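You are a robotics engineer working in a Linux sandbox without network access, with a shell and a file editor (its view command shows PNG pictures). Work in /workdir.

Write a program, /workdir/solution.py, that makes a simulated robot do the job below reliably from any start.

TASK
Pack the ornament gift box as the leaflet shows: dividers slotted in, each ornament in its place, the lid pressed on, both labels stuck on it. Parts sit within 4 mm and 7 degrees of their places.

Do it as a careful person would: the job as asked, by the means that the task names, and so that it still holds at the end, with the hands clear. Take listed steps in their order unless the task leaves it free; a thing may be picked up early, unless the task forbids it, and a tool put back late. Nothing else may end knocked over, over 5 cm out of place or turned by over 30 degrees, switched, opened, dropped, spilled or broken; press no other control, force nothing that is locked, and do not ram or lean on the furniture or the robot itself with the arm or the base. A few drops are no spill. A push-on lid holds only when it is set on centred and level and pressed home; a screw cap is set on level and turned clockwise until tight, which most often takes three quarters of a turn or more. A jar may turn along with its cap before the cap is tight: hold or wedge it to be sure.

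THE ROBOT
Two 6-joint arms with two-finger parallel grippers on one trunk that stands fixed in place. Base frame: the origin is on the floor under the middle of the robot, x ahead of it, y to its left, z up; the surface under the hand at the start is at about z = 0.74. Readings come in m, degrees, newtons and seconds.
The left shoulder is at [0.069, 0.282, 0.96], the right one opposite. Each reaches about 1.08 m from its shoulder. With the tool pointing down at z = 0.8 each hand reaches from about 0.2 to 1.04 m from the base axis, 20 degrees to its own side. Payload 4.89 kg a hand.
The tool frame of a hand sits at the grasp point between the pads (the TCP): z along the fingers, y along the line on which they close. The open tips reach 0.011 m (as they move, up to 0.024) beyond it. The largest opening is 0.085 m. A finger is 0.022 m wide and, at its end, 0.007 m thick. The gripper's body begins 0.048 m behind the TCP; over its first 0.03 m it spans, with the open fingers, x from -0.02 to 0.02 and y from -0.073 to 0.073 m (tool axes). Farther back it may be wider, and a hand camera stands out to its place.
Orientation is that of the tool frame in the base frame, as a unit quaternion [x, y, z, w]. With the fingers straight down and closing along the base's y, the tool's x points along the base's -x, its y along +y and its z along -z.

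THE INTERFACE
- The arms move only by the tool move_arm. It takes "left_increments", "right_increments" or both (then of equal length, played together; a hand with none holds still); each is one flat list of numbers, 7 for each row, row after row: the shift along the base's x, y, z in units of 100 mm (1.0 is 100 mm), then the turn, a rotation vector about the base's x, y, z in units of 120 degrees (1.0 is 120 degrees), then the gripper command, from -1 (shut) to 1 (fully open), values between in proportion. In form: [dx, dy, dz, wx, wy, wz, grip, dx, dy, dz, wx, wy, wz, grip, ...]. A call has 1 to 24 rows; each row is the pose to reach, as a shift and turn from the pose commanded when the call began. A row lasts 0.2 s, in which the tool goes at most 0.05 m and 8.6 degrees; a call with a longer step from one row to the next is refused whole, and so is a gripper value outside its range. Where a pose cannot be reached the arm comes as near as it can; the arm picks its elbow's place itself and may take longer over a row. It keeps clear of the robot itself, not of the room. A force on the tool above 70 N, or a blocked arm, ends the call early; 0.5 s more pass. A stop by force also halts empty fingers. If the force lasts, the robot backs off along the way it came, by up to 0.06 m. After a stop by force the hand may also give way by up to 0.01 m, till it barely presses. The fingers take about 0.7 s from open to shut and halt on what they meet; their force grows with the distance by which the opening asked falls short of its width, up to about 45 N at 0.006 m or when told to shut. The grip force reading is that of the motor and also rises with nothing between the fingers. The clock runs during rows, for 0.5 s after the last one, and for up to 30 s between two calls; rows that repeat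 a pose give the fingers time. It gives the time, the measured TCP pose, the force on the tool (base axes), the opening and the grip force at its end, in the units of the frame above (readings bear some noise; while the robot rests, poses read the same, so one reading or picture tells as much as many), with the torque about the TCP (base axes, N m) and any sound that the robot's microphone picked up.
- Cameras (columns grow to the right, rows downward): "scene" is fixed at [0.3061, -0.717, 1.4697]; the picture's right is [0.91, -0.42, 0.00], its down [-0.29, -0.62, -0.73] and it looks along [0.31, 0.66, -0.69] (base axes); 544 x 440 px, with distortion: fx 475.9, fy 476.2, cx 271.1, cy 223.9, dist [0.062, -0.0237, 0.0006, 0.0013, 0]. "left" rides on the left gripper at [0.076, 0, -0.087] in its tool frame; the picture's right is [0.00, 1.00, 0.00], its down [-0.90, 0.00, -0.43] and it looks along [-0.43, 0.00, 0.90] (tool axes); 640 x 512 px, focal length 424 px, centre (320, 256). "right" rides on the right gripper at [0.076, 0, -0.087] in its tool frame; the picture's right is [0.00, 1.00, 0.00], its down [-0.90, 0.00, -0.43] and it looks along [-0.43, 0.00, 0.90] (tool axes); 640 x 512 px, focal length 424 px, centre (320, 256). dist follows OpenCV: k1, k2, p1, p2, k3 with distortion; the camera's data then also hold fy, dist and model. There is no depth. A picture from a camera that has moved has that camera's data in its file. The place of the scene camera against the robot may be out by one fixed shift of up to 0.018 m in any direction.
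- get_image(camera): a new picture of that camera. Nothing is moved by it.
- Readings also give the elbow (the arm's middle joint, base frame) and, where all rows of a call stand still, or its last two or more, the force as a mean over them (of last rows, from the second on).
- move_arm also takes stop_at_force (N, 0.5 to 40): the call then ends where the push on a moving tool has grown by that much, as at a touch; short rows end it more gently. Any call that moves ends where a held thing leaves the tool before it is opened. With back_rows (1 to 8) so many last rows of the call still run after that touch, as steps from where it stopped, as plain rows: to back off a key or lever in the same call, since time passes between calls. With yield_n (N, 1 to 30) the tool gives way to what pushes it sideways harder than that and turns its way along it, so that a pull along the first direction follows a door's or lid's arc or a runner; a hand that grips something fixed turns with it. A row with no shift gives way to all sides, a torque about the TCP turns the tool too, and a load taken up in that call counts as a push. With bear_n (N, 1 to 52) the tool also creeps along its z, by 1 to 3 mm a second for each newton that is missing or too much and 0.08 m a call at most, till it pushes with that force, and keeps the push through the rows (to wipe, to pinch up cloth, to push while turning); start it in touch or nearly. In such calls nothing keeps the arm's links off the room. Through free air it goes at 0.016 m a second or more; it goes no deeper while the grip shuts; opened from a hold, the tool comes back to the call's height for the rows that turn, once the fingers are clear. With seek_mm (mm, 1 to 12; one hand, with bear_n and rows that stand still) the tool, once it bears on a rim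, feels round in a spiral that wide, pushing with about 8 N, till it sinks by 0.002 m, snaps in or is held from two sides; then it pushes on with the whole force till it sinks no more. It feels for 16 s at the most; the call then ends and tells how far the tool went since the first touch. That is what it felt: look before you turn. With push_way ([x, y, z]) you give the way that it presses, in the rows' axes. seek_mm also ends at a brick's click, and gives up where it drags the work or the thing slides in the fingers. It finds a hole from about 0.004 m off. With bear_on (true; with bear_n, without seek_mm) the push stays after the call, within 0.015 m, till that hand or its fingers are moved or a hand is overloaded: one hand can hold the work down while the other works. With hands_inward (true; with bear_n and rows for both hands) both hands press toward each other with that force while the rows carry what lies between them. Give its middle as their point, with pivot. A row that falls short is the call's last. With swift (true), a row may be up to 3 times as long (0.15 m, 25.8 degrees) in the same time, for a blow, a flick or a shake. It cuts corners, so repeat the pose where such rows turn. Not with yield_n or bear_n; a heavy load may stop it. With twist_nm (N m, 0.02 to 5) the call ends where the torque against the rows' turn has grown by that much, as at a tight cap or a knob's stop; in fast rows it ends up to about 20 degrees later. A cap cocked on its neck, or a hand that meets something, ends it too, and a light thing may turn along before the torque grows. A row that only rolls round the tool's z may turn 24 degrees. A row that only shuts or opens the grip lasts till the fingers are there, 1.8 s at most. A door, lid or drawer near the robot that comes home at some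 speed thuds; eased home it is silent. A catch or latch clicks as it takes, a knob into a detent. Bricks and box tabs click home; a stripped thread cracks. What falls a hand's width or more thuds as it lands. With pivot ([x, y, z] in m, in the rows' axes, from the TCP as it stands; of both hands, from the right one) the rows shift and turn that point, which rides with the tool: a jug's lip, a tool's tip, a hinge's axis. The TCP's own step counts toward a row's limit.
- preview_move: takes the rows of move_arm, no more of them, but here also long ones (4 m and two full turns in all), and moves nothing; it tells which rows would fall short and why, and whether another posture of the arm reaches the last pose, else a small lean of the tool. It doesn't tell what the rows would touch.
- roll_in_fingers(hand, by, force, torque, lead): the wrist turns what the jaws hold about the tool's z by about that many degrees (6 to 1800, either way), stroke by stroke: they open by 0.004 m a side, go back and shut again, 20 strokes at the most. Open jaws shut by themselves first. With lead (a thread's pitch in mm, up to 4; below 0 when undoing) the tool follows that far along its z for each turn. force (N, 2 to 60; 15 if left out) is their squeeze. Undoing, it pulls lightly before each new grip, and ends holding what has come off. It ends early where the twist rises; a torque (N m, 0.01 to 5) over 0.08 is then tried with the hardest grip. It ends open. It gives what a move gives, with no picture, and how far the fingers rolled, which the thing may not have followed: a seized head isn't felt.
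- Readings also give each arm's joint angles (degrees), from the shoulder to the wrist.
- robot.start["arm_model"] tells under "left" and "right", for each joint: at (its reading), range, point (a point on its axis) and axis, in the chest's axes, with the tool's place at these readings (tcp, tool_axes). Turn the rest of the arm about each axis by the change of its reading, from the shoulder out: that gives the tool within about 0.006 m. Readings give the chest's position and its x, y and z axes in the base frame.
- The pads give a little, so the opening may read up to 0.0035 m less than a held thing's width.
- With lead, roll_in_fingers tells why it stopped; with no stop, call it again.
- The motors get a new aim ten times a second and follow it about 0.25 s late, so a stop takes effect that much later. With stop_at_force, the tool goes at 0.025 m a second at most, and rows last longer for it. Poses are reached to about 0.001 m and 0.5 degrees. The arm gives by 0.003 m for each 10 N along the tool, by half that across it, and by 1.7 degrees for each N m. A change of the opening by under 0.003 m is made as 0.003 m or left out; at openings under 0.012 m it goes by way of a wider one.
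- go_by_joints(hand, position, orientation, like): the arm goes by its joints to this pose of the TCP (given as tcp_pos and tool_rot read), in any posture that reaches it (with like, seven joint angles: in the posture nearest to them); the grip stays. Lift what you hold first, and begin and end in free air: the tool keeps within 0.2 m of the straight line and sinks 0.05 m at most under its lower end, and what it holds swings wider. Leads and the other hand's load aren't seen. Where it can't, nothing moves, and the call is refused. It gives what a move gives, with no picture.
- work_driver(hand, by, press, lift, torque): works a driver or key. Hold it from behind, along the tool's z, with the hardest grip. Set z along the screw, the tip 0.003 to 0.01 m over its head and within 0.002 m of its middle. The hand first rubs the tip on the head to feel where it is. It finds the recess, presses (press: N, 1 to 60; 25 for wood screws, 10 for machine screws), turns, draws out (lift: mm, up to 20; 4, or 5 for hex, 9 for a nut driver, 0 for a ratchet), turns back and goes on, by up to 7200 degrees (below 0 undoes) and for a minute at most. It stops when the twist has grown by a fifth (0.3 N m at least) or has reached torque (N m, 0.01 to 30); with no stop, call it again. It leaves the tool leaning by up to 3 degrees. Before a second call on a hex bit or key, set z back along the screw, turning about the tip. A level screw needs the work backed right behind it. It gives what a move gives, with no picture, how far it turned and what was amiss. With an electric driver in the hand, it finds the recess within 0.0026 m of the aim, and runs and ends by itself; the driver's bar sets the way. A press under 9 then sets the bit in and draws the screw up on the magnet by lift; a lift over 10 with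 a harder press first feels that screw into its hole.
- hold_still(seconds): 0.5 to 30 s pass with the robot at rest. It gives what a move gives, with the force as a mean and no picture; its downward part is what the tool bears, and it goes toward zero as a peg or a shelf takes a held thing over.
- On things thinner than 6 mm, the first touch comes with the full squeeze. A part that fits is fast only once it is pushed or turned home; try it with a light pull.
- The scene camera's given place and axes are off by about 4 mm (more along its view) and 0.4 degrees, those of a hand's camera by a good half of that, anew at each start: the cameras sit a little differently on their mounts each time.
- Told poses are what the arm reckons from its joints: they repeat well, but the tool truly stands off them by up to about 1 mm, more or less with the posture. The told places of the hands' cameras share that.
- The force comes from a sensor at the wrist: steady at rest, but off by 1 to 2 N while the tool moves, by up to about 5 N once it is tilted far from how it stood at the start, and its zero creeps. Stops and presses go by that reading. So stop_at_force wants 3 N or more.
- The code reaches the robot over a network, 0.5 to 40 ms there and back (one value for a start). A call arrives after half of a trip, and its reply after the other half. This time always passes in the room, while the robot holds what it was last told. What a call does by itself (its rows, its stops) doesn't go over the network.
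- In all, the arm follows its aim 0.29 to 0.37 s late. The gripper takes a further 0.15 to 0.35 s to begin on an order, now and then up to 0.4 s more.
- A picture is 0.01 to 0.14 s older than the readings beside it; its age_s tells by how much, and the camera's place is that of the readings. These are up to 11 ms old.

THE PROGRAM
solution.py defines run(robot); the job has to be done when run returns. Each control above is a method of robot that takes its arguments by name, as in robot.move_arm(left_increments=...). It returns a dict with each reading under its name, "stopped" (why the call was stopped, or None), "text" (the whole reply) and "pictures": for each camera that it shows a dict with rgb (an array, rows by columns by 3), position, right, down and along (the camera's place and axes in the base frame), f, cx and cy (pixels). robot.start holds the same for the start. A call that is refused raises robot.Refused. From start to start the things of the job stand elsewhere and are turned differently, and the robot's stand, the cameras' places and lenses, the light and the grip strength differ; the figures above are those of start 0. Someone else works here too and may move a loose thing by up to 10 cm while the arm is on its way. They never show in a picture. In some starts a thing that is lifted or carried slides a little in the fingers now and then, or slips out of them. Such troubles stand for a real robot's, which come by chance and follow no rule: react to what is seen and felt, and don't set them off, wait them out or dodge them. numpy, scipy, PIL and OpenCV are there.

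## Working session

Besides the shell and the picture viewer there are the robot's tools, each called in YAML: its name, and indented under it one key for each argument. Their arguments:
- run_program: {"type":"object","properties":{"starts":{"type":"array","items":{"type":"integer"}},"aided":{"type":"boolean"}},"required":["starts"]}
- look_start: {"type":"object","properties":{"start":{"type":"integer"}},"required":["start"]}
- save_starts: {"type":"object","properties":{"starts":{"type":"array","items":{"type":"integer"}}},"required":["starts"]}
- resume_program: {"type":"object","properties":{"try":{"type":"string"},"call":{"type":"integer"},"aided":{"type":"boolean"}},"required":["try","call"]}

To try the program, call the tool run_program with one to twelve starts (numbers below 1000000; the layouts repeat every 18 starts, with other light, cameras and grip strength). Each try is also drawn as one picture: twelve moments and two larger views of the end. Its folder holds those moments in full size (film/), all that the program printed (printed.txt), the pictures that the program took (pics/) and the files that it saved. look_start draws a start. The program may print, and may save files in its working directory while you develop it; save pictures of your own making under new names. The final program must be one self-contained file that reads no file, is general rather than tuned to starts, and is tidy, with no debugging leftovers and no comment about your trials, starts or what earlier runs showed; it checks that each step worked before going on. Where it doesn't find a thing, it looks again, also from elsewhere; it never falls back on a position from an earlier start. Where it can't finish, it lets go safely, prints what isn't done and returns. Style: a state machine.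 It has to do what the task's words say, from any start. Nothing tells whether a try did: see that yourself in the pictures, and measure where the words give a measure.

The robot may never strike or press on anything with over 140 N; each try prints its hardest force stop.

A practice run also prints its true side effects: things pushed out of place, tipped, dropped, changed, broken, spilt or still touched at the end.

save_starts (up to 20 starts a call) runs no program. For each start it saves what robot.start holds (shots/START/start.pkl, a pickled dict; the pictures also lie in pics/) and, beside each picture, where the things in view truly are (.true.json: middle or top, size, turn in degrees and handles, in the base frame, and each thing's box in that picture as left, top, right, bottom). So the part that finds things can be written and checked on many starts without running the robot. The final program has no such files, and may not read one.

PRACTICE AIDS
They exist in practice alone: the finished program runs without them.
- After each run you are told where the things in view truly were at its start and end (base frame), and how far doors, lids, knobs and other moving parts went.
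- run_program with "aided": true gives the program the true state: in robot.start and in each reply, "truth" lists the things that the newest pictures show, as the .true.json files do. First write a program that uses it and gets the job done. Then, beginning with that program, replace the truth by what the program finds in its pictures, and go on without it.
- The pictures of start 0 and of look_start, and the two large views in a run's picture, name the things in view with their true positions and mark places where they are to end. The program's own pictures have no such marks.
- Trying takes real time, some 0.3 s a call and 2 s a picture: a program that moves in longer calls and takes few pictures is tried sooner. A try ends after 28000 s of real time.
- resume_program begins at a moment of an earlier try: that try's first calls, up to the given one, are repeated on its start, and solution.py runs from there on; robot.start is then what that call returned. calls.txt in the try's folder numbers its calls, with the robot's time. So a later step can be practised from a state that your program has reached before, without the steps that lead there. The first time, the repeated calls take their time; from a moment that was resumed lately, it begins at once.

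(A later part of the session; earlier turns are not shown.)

View /workdir/tmp/a.png

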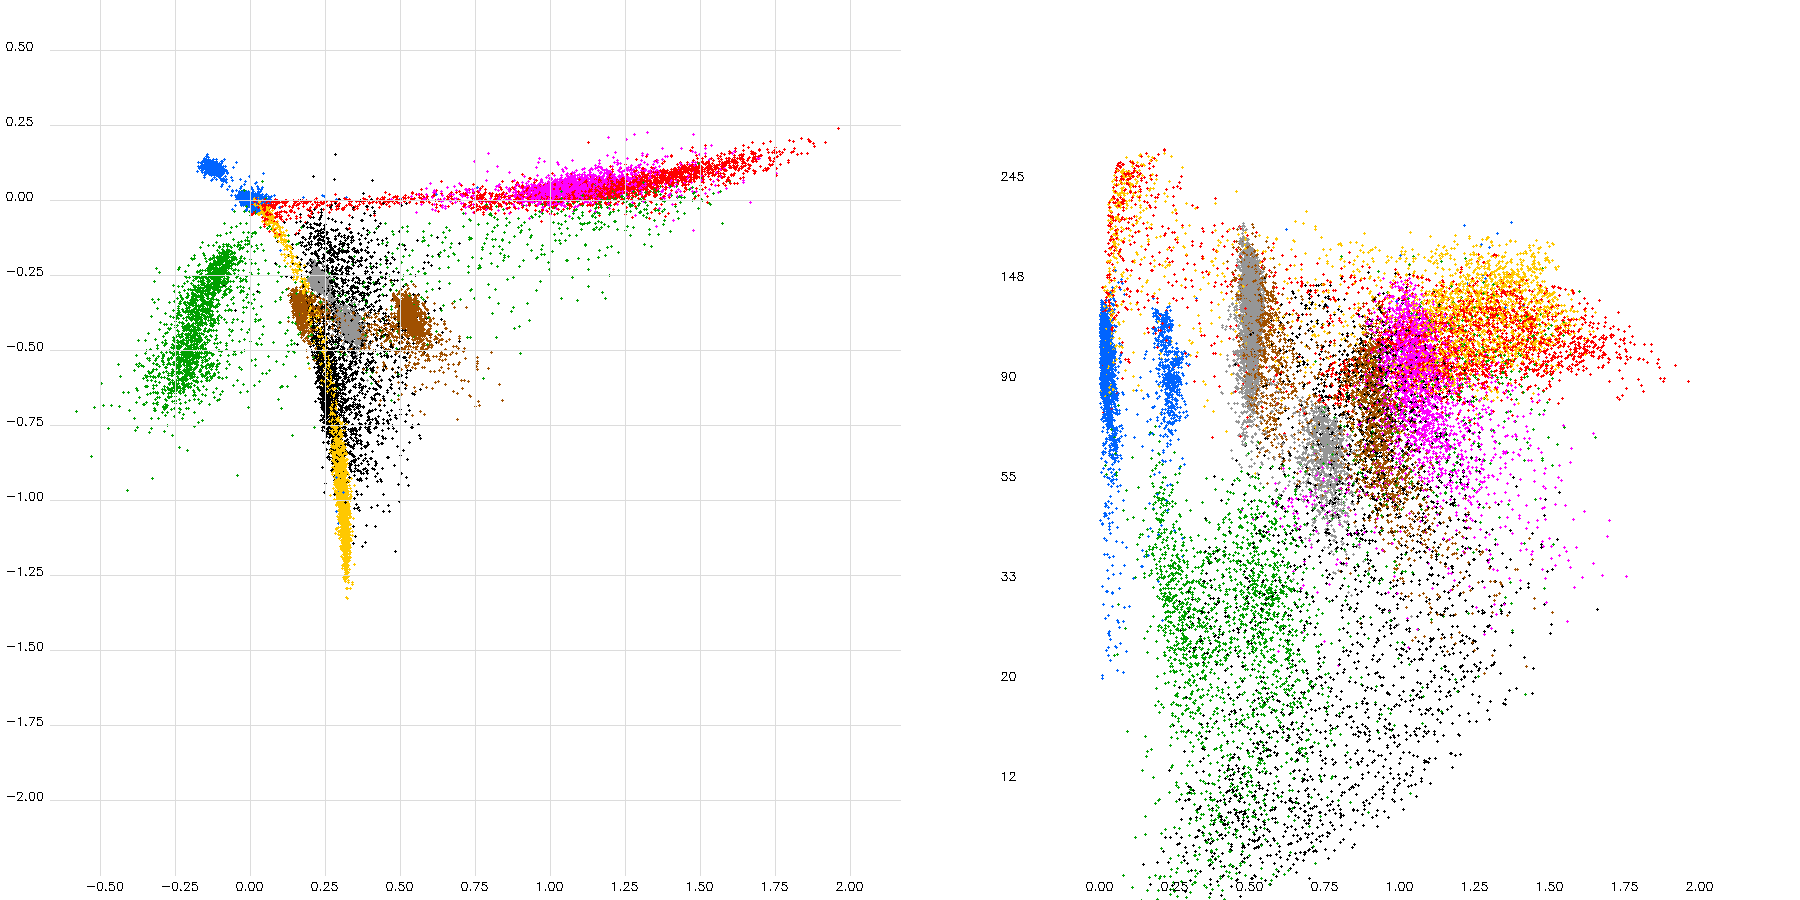

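```bash
cd /workdir && cat build.sh && cat src/10_geometry.py src/20_view.py
```

```text
cat src/*.py > core.py
import itertools
from dataclasses import dataclass, replace

import cv2
import numpy as np
from scipy.optimize import least_squares
from scipy.spatial.transform import Rotation

MM = 0.001
UP = np.array([0.0, 0.0, 1.0])
TABLE = 0.74
FLOOR = TABLE + 0.004                       # inside of the tray
RIM = TABLE + 0.044
DOWNWARD = np.diag([-1.0, 1.0, -1.0])       # tool axes at yaw 0
CAMERA_AT = np.array([0.076, 0.0, -0.087])  # in tool axes
CAMERA_ALONG = np.array([-0.431, 0.0, 0.902])


# ------------------------------------------------------------------ geometry

def turn(vector):
    """Rotation matrix of a rotation vector in degrees."""
    return Rotation.from_rotvec(vector, degrees=True).as_matrix()


def spin(yaw):
    return turn([0.0, 0.0, yaw])


def heading(yaw):
    return np.array([np.cos(np.radians(yaw)), np.sin(np.radians(yaw)), 0.0])


def bearing(vector):
    return float(np.degrees(np.arctan2(vector[1], vector[0])))


def wrap(angle, period=360.0):
    return (angle + period / 2) % period - period / 2


def length(vector):
    return float(np.linalg.norm(vector))


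def flat(vector):
    return np.array([vector[0], vector[1], 0.0])


def at_height(point, z):
    return np.array([point[0], point[1], z])


@dataclass
class Frame:
    """Where a level thing stands: its origin and its turn about the vertical."""
    pos: np.ndarray
    yaw: float

    def place(self, local):
        return self.pos + np.asarray(local, float) @ spin(self.yaw).T

    def local(self, point):
        return (np.asarray(point) - self.pos) @ spin(self.yaw)

    def moved(self, change):
        """Changed by (dx, dy, dyaw[, dz]), in millimetres and degrees."""
        dz = change[3] if len(change) > 3 else 0.0
        return Frame(self.pos + MM * np.array([change[0], change[1], dz]), self.yaw + change[2])


def tip_reach(opening):
    """How far the finger tips stand out beyond the TCP."""
    return float(np.interp(opening, [0.0, 0.02, 0.035, 0.05, 0.065, 0.085],
                           [0.024, 0.0238, 0.0227, 0.0207, 0.0176, 0.011]))


def corners(xs, ys, zs):
    return np.array(list(itertools.product(xs, ys, zs)), float)


# ------------------------------------------------------------------ pictures

class View:
    """A picture of a hand camera, with that camera's place."""

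    def __init__(self, picture, opening, mount):
        self.rgb = picture["rgb"].astype(np.float32)
        self.f = picture["f"]
        self.centre = np.array([picture["cx"], picture["cy"]])
        self.told_pos = np.array(picture["position"], float)
        axes = np.column_stack([picture["right"], picture["down"], picture["along"]])
        self.told_axes = Rotation.from_matrix(axes).as_matrix()
        self.remount(mount)
        self.clear = self._beside_fingers(opening)
        self.smooth = cv2.GaussianBlur(self.rgb, (0, 0), 0.7)

    def remount(self, mount):
        """Applies the camera's error on its mount: shift (mm) and turn (degrees)."""
        self.pos = self.told_pos + self.told_axes @ mount[:3] * MM
        self.axes = self.told_axes @ turn(mount[3:])

    def _beside_fingers(self, opening):
        tool_to_camera = np.array([[0.0, 1.0, 0.0], [-0.902, 0.0, -0.431], CAMERA_ALONG])
        tip, half = tip_reach(opening), opening / 2
        pad = corners((-0.011, 0.011), (half, half + 0.013), (tip - 0.04, tip))
        links = np.vstack([corners((-0.014, 0.014), (half, half + 0.03), (tip - 0.04,)),
                           corners((-0.02, 0.02), (0.02, 0.07), (-0.07,))])
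        hidden = np.zeros(self.rgb.shape[:2], np.uint8)
        for part, side in itertools.product((pad, links), (1, -1)):
            seen = (part * [1, side, 1] - CAMERA_AT) @ tool_to_camera.T
            pixels = self.centre + self.f * seen[:, :2] / seen[:, 2:]
            cv2.fillConvexPoly(hidden, cv2.convexHull(pixels.astype(np.int32)), 1)
        hidden = cv2.dilate(hidden, np.ones((25, 25), np.uint8))
        hidden[:3], hidden[-3:], hidden[:, :3], hidden[:, -3:] = 1, 1, 1, 1
        return hidden == 0

    def project(self, points):
        seen = (np.asarray(points) - self.pos) @ self.axes
        return self.centre + self.f * seen[..., :2] / np.maximum(seen[..., 2:], 1e-3)

    def rays(self, pixels):
        offsets = (np.asarray(pixels, float) - self.centre) / self.f
        rays = np.concatenate([offsets, np.ones_like(offsets[..., :1])], -1) @ self.axes.T
        return rays / np.linalg.norm(rays, axis=-1, keepdims=True)

    def on_level(self, pixels, z):
        rays = self.rays(pixels)
        return self.pos + rays * (z - self.pos[2]) / np.minimum(rays[..., 2:], -1e-3)

    def lookup(self, image, pixels):
        """Values of the nearest pixels; outside the picture, those of its border."""
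        columns = np.clip(np.rint(pixels[..., 0]), 0, image.shape[1] - 1).astype(int)
        rows = np.clip(np.rint(pixels[..., 1]), 0, image.shape[0] - 1).astype(int)
        return image[rows, columns]

    def sees(self, points):
        return self.lookup(self.clear, self.project(points))

    def sample(self, image, pixels):
        pixels = np.asarray(pixels, np.float32)
        grid = pixels.reshape(len(pixels), -1, 2)
        values = cv2.remap(image, grid[..., 0], grid[..., 1], cv2.INTER_LINEAR,
                           borderMode=cv2.BORDER_REPLICATE)
        return values.reshape(pixels.shape[:-1] + image.shape[2:])
```

```bash
cd /workdir && cat src/25_outline.py src/30_arm.py
```

```text
# ------------------------------------------------------------------ fitting outlines

WARMER = np.array([1.0, 0.0, -1.0])
LIGHTER = np.array([0.33, 0.34, 0.33])


@dataclass
class Edge:
    """A straight edge. Seen from above, its left side exceeds its right side in `cue`.
    With `facing`, it shows only to a camera that stands on that side of it."""
    start: tuple
    end: tuple
    cue: np.ndarray
    facing: tuple = (0.0, 0.0, 0.0)


class Outline:
    """The edges of a thing, as points along them in the thing's own frame."""

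    def __init__(self, edges, spacing=0.005):
        rows = []
        for edge in edges:
            start, run = np.array(edge.start, float), np.subtract(edge.end, edge.start)
            count = max(2, int(length(run) / spacing))
            rows += [np.r_[start + run * (k + 0.5) / count, run / length(run), edge.cue, edge.facing]
                     for k in range(count)]
        self.points, self.tangents, self.cues, self.facing = np.hsplit(np.array(rows), 4)

    def in_view(self, view, spots, yaw):
        """For the thing at each spot: pixels, leftward normals and what can be seen."""
        axes = spin(yaw).T
        points = np.asarray(spots)[..., None, :] + self.points @ axes
        pixels = view.project(points)
        along = view.project(points + MM * self.tangents @ axes) - pixels
        along /= np.linalg.norm(along, axis=-1, keepdims=True) + 1e-9
        shown = ((view.pos - points) * (self.facing @ axes)).sum(-1) >= 0
        return pixels, along[..., ::-1] * [1, -1], shown, shown & view.lookup(view.clear, pixels)

    def contrast(self, colours_at, width):
        """How plainly the edges show, given the colours at a distance across them."""
        left, right = colours_at(width), colours_at(-width)
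        return ((left - right) * self.cues).sum(-1) / (20 + (left + right).mean(-1) / 2)


class Lines(Outline):
    """An outline of thin light lines, as on clear plastic."""

    def contrast(self, colours_at, width):
        middle, left, right = (colours_at(k).mean(-1) for k in (0.0, 2.0, -2.0))
        return 3 * (middle - np.maximum(left, right)) / (20 + middle)


def sides(half_x, half_y, z, middle=(0.0, 0.0)):
    """Start, end and outward direction of a level rectangle's sides, anticlockwise."""
    ring = np.array([(-1, -1), (1, -1), (1, 1), (-1, 1), (-1, -1)]) * [half_x, half_y] + middle
    outward = np.array([(0, -1, 0), (1, 0, 0), (0, 1, 0), (-1, 0, 0)], float)
    return [((*a, z), (*b, z), out) for a, b, out in zip(ring, ring[1:], outward)]


def span(half, step):
    count = int(round(half / step))
    return np.arange(-count, count + 1) * step


def search_outline(views, outline, spots, yaws, step):
    """The score and frame, out of these spots and yaws, at which the outline shows best."""
    best = (-np.inf, None)
    for yaw in yaws:
        total, weight = 0.0, 0.0
        for view in views:
            pixels, normals, shown, seen = outline.in_view(view, spots, yaw)
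            width = max(1.5, step * view.f / length(spots.mean(0) - view.pos))
            contrast = outline.contrast(lambda k: view.sample(view.smooth, pixels + k * normals), width)
            total = total + (contrast / (np.abs(contrast) + 0.15) * seen).sum(1)
            weight = weight + 0.3 * shown.sum(1) + 0.7 * seen.sum(1)
        score = total / np.maximum(weight, 1)
        if score.max() > best[0]:
            best = (float(score.max()), Frame(spots[score.argmax()], float(yaw)))
    return best


def home_in(views, outline, frame, reach, yaw_reach, finest=0.0006):
    """Searches round a frame in ever finer steps."""
    radius = np.linalg.norm(outline.points[:, :2], axis=1).max()
    while True:
        step = max(reach / 6, finest)
        yaw_step = np.degrees(step / radius)
        spots = frame.pos + corners(span(reach, step), span(reach, step), (0.0,))
        score, frame = search_outline(views, outline, spots, frame.yaw + span(yaw_reach, yaw_step), step)
        if step <= finest:
            return score, frame
        reach, yaw_reach = 2 * step, min(2 * yaw_step, yaw_reach)


def measure_edges(view, outline, frame, window=2.5):
    """The nearest edge at each point of an outline: indices, pixels and normals."""
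    pixels, normals, _, seen = outline.in_view(view, frame.pos, frame.yaw)
    steps = span(window, 0.25)
    grid = (pixels[:, None] + steps[:, None, None, None] * normals[:, None]
            + span(3, 1)[:, None] * (normals[:, None, ::-1] * [1, -1]))
    contrast = outline.contrast(lambda k: view.sample(view.smooth, grid + k * normals[:, None]).mean(2), 0.75)
    peak = contrast.argmax(0)
    inner = np.clip(peak, 1, len(steps) - 2)
    before, top, after = (contrast[inner + k, np.arange(len(peak))] for k in (-1, 0, 1))
    offset = steps[inner] + 0.125 * (after - before) / (2 * top - before - after + 1e-6)
    good = seen & (peak == inner) & (top > 0.04)
    return np.flatnonzero(good), (pixels + offset[:, None] * normals)[good], normals[good]


def misfit(view, outline, frame, measured):
    index, pixels, normals = measured
    return ((view.project(frame.place(outline.points[index])) - pixels) * normals).sum(1)


def fit_outline(views, outline, frame, free_height=False):
    """Fits a frame to the edges near it: the share of the outline that agrees, and the frame."""
    stiffness = np.array([0.05, 0.05, 0.05, 0.3 if free_height else 100.0])
    for _ in range(2):
        found = [measure_edges(view, outline, frame) for view in views]

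        def errors(change):
            parts = [misfit(v, outline, frame.moved(change), m) for v, m in zip(views, found)]
            return np.concatenate(parts + [stiffness * change])

        result = least_squares(errors, np.zeros(4), loss="soft_l1", f_scale=0.3)
        frame = frame.moved(result.x)
    shown, seen = np.sum([[mask.sum() for mask in outline.in_view(view, frame.pos, frame.yaw)[2:]]
                          for view in views], 0)
    return (np.abs(result.fun[:-4]) < 0.8).sum() / max(seen, 0.5 * shown, 1), frame


def fit_at_any_depth(view, outline, frame):
    """The frame in which a camera that is not yet calibrated sees an outline."""
    ray = (frame.pos - view.pos) / length(frame.pos - view.pos)
    tries = [home_in([view], outline, Frame(frame.pos + depth * ray, frame.yaw), 0.012, 3.0, 0.001)
             for depth in span(0.015, 0.003)]
    return fit_outline([view], outline, max(tries, key=lambda t: t[0])[1], free_height=True)


def calibrate(views, outline, frames):
    """A camera's error on its mount, from views of one thing and its rough frame in each."""
    frame, mount = Frame(at_height(frames[0].pos, RIM), frames[0].yaw), np.zeros(6)
    for _ in range(3):
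        found = [measure_edges(v, outline, f) for v, f in zip(views, frames)]

        def errors(x):
            for view in views:
                view.remount(x[:6])
            parts = [misfit(v, outline, frame.moved(x[6:]), m) for v, m in zip(views, found)]
            return np.concatenate(parts + [np.repeat(x[:6] / [6, 6, 15, 0.6, 0.6, 0.6], 16)])

        result = least_squares(errors, np.r_[mount, 0, 0, 0], loss="soft_l1", f_scale=0.3)
        mount, frame = result.x[:6], frame.moved(result.x[6:])
        errors(np.r_[mount, 0, 0, 0])
        frames = [frame] * len(views)
    return mount, frame, float(np.median(np.abs(result.fun[:-96])))


TRAY_SHAPE = ([Edge(a, b, WARMER, -out) for a, b, out in sides(0.112, 0.082, 0.0)]
              + [Edge(a, b, WARMER, out) for a, b, out in sides(0.112, 0.082, TABLE - RIM)])
TRAY_ROUGH = Outline(TRAY_SHAPE, 0.016)
TRAY_FINE = Outline(TRAY_SHAPE[:4]
                    + [Edge(a, b, LIGHTER, out) for a, b, out in sides(0.112, 0.082, 0.0)]
                    + [Edge(a, b, -LIGHTER, -out) for a, b, out in sides(0.109, 0.079, 0.0)])


# ------------------------------------------------------------------ arms

class Trouble(Exception):
    """A step did not go as planned."""


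@dataclass
class Pose:
    """A tool pose. At `yaw` the hand camera looks that way and the fingers close across it;
    `lean` tips the fingers toward a level direction by its length in degrees."""
    pos: np.ndarray
    yaw: float
    lean: tuple = (0.0, 0.0, 0.0)

    @property
    def axes(self):
        return turn([self.lean[1], -self.lean[0], 0.0]) @ spin(self.yaw) @ DOWNWARD

    def shifted(self, shift):
        return replace(self, pos=self.pos + shift)

    def raised(self, height):
        return self.shifted(height * UP)

    def at_height(self, z):
        return replace(self, pos=at_height(self.pos, z))

    def toward(self, other, share):
        return Pose(self.pos + share * (other.pos - self.pos), self.yaw + share * (other.yaw - self.yaw),
                    np.add(self.lean, share * np.subtract(other.lean, self.lean)))


def pose_from(pos, axes, yaw_near):
    tilt = np.degrees(np.arccos(np.clip(-axes[2, 2], -1, 1)))
    lean = flat(axes[:, 2]) * tilt / (length(axes[:2, 2]) + 1e-9)
    upright = turn([-lean[1], lean[0], 0.0]) @ axes
    return Pose(np.array(pos, float), yaw_near + wrap(bearing(-upright[:, 0]) - yaw_near), lean)


def aimed(target, yaw, distance, lean=(0.0, 0.0, 0.0)):
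    """The pose from which the hand camera looks straight at a target."""
    pose = Pose(np.zeros(3), yaw, lean)
    return pose.shifted(target - pose.axes @ (CAMERA_AT + distance * CAMERA_ALONG))


class Arm:
    """One arm with its gripper and camera."""
    UPPER, FORE, SIDE_STEP, WRIST, HAND = 0.425, 0.392, 0.134, 0.1, 0.242

    def __init__(self, robot, name):
        self.robot, self.name = robot, name
        self.side = 1.0 if name == "left" else -1.0
        self.base = np.array([0.06, 0.42 * self.side, 0.96])
        self.reading = robot.start
        self.mount = np.zeros(6)
        self.asked = 0.085
        self.pose = pose_from(*self._measured(), 0.0)

    def _measured(self):
        quaternion = self.reading[self.name + "_tool_rot"]
        return np.array(self.reading[self.name + "_tcp_pos"]), Rotation.from_quat(quaternion).as_matrix()

    @property
    def opening(self):
        return self.reading[self.name + "_gripper_width"]

    @property
    def force(self):
        return np.array(self.reading[self.name + "_ft_force"])

    @property
    def actual(self):
        return pose_from(*self._measured(), self.pose.yaw)

    def outward(self, point):
        """The direction from the arm's base to a point."""
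        return bearing(np.asarray(point) - self.base)

    def joints(self, pose):
        """Elbow, forearm's end and the two wrist joints at a pose; None if it is out of range."""
        axes = pose.axes
        hand_root = pose.pos - self.HAND * axes[:, 2]
        radius = length(flat(hand_root - self.base))
        if radius < 0.25:
            return None
        ahead = heading(self.outward(hand_root) + self.side * np.degrees(np.arcsin(self.SIDE_STEP / radius)))
        left = np.cross(UP, ahead)
        link = np.cross(axes[:, 2], left)
        if length(link) < 0.3:
            return None
        link /= length(link)
        roll = np.degrees(np.arctan2(np.cross(axes[:, 0], link) @ axes[:, 2], -link @ axes[:, 0]))
        wrist = hand_root - self.WRIST * link
        forearm_end = wrist + self.side * self.SIDE_STEP * left
        reach = forearm_end - self.base
        distance = length(reach)
        if not 0.17 < distance < self.UPPER + self.FORE - 0.005 or abs(roll) > 170:
            return None
        bend = np.arccos((self.UPPER ** 2 + distance ** 2 - self.FORE ** 2) / (2 * self.UPPER * distance))
        rise = np.arctan2(reach[2], reach @ ahead) + bend
        elbow = self.base + self.UPPER * (np.cos(rise) * ahead + np.sin(rise) * UP)
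        return elbow, forearm_end, wrist, hand_root

    def _play(self, poses, openings, **options):
        """One call: a row for each pose. Returns why it stopped early, or None."""
        start, rows = self.pose, []
        for pose, opening in zip(poses, openings):
            change = Rotation.from_matrix(pose.axes @ start.axes.T).as_rotvec(degrees=True)
            rows += [*(pose.pos - start.pos) / 0.1, *change / 120, np.clip(opening / 0.0425 - 1, -1, 1)]
        self.reading = self.robot.move_arm(**{self.name + "_increments": [float(v) for v in rows]}, **options)
        self.pose, self.asked = poses[-1], openings[-1]
        if self.reading["stopped"]:
            self.pose = self.actual
        return self.reading["stopped"]

    def follow(self, *poses, step=0.045, opening=None, rest=1, **options):
        """Goes through the poses in straight lines. Returns why it stopped early, or None."""
        rows, last = [], self.pose
        for pose in poses:
            angle = Rotation.from_matrix(pose.axes @ last.axes.T).magnitude()
            angle = max(np.degrees(angle), abs(pose.yaw - last.yaw))
            count = int(max(length(pose.pos - last.pos) / step, angle / 7.5)) + 1
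            rows += [last.toward(pose, (k + 1) / count) for k in range(count)]
            last = pose
        rows += [last] * rest
        for first in range(0, len(rows), 22):
            part = rows[first:first + 22]
            stopped = self._play(part, [self.asked if opening is None else opening] * len(part), **options)
            if stopped:
                return stopped
        return None

    def go(self, *poses, **options):
        """As `follow`, where nothing should be in the way."""
        stopped = self.follow(*poses, **options)
        if stopped:
            raise Trouble(f"the {self.name} arm stopped: {stopped}")
        if length(self.actual.pos - self.pose.pos) > 0.006:
            self.pose = self.actual
            raise Trouble(f"the {self.name} arm fell short")

    def touch(self, pose, force, step=0.004):
        """Goes slowly to a pose; True if it met something with that force on the way."""
        return bool(self.follow(pose, step=step, rest=0, stop_at_force=force))

    def grip(self, opening):
        self._play([self.pose] * 2, [opening] * 2)
        return self.opening

    def look(self):
        picture = self.robot.get_image(camera=self.name)["pictures"][self.name]
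        return View(picture, self.opening, self.mount)
```

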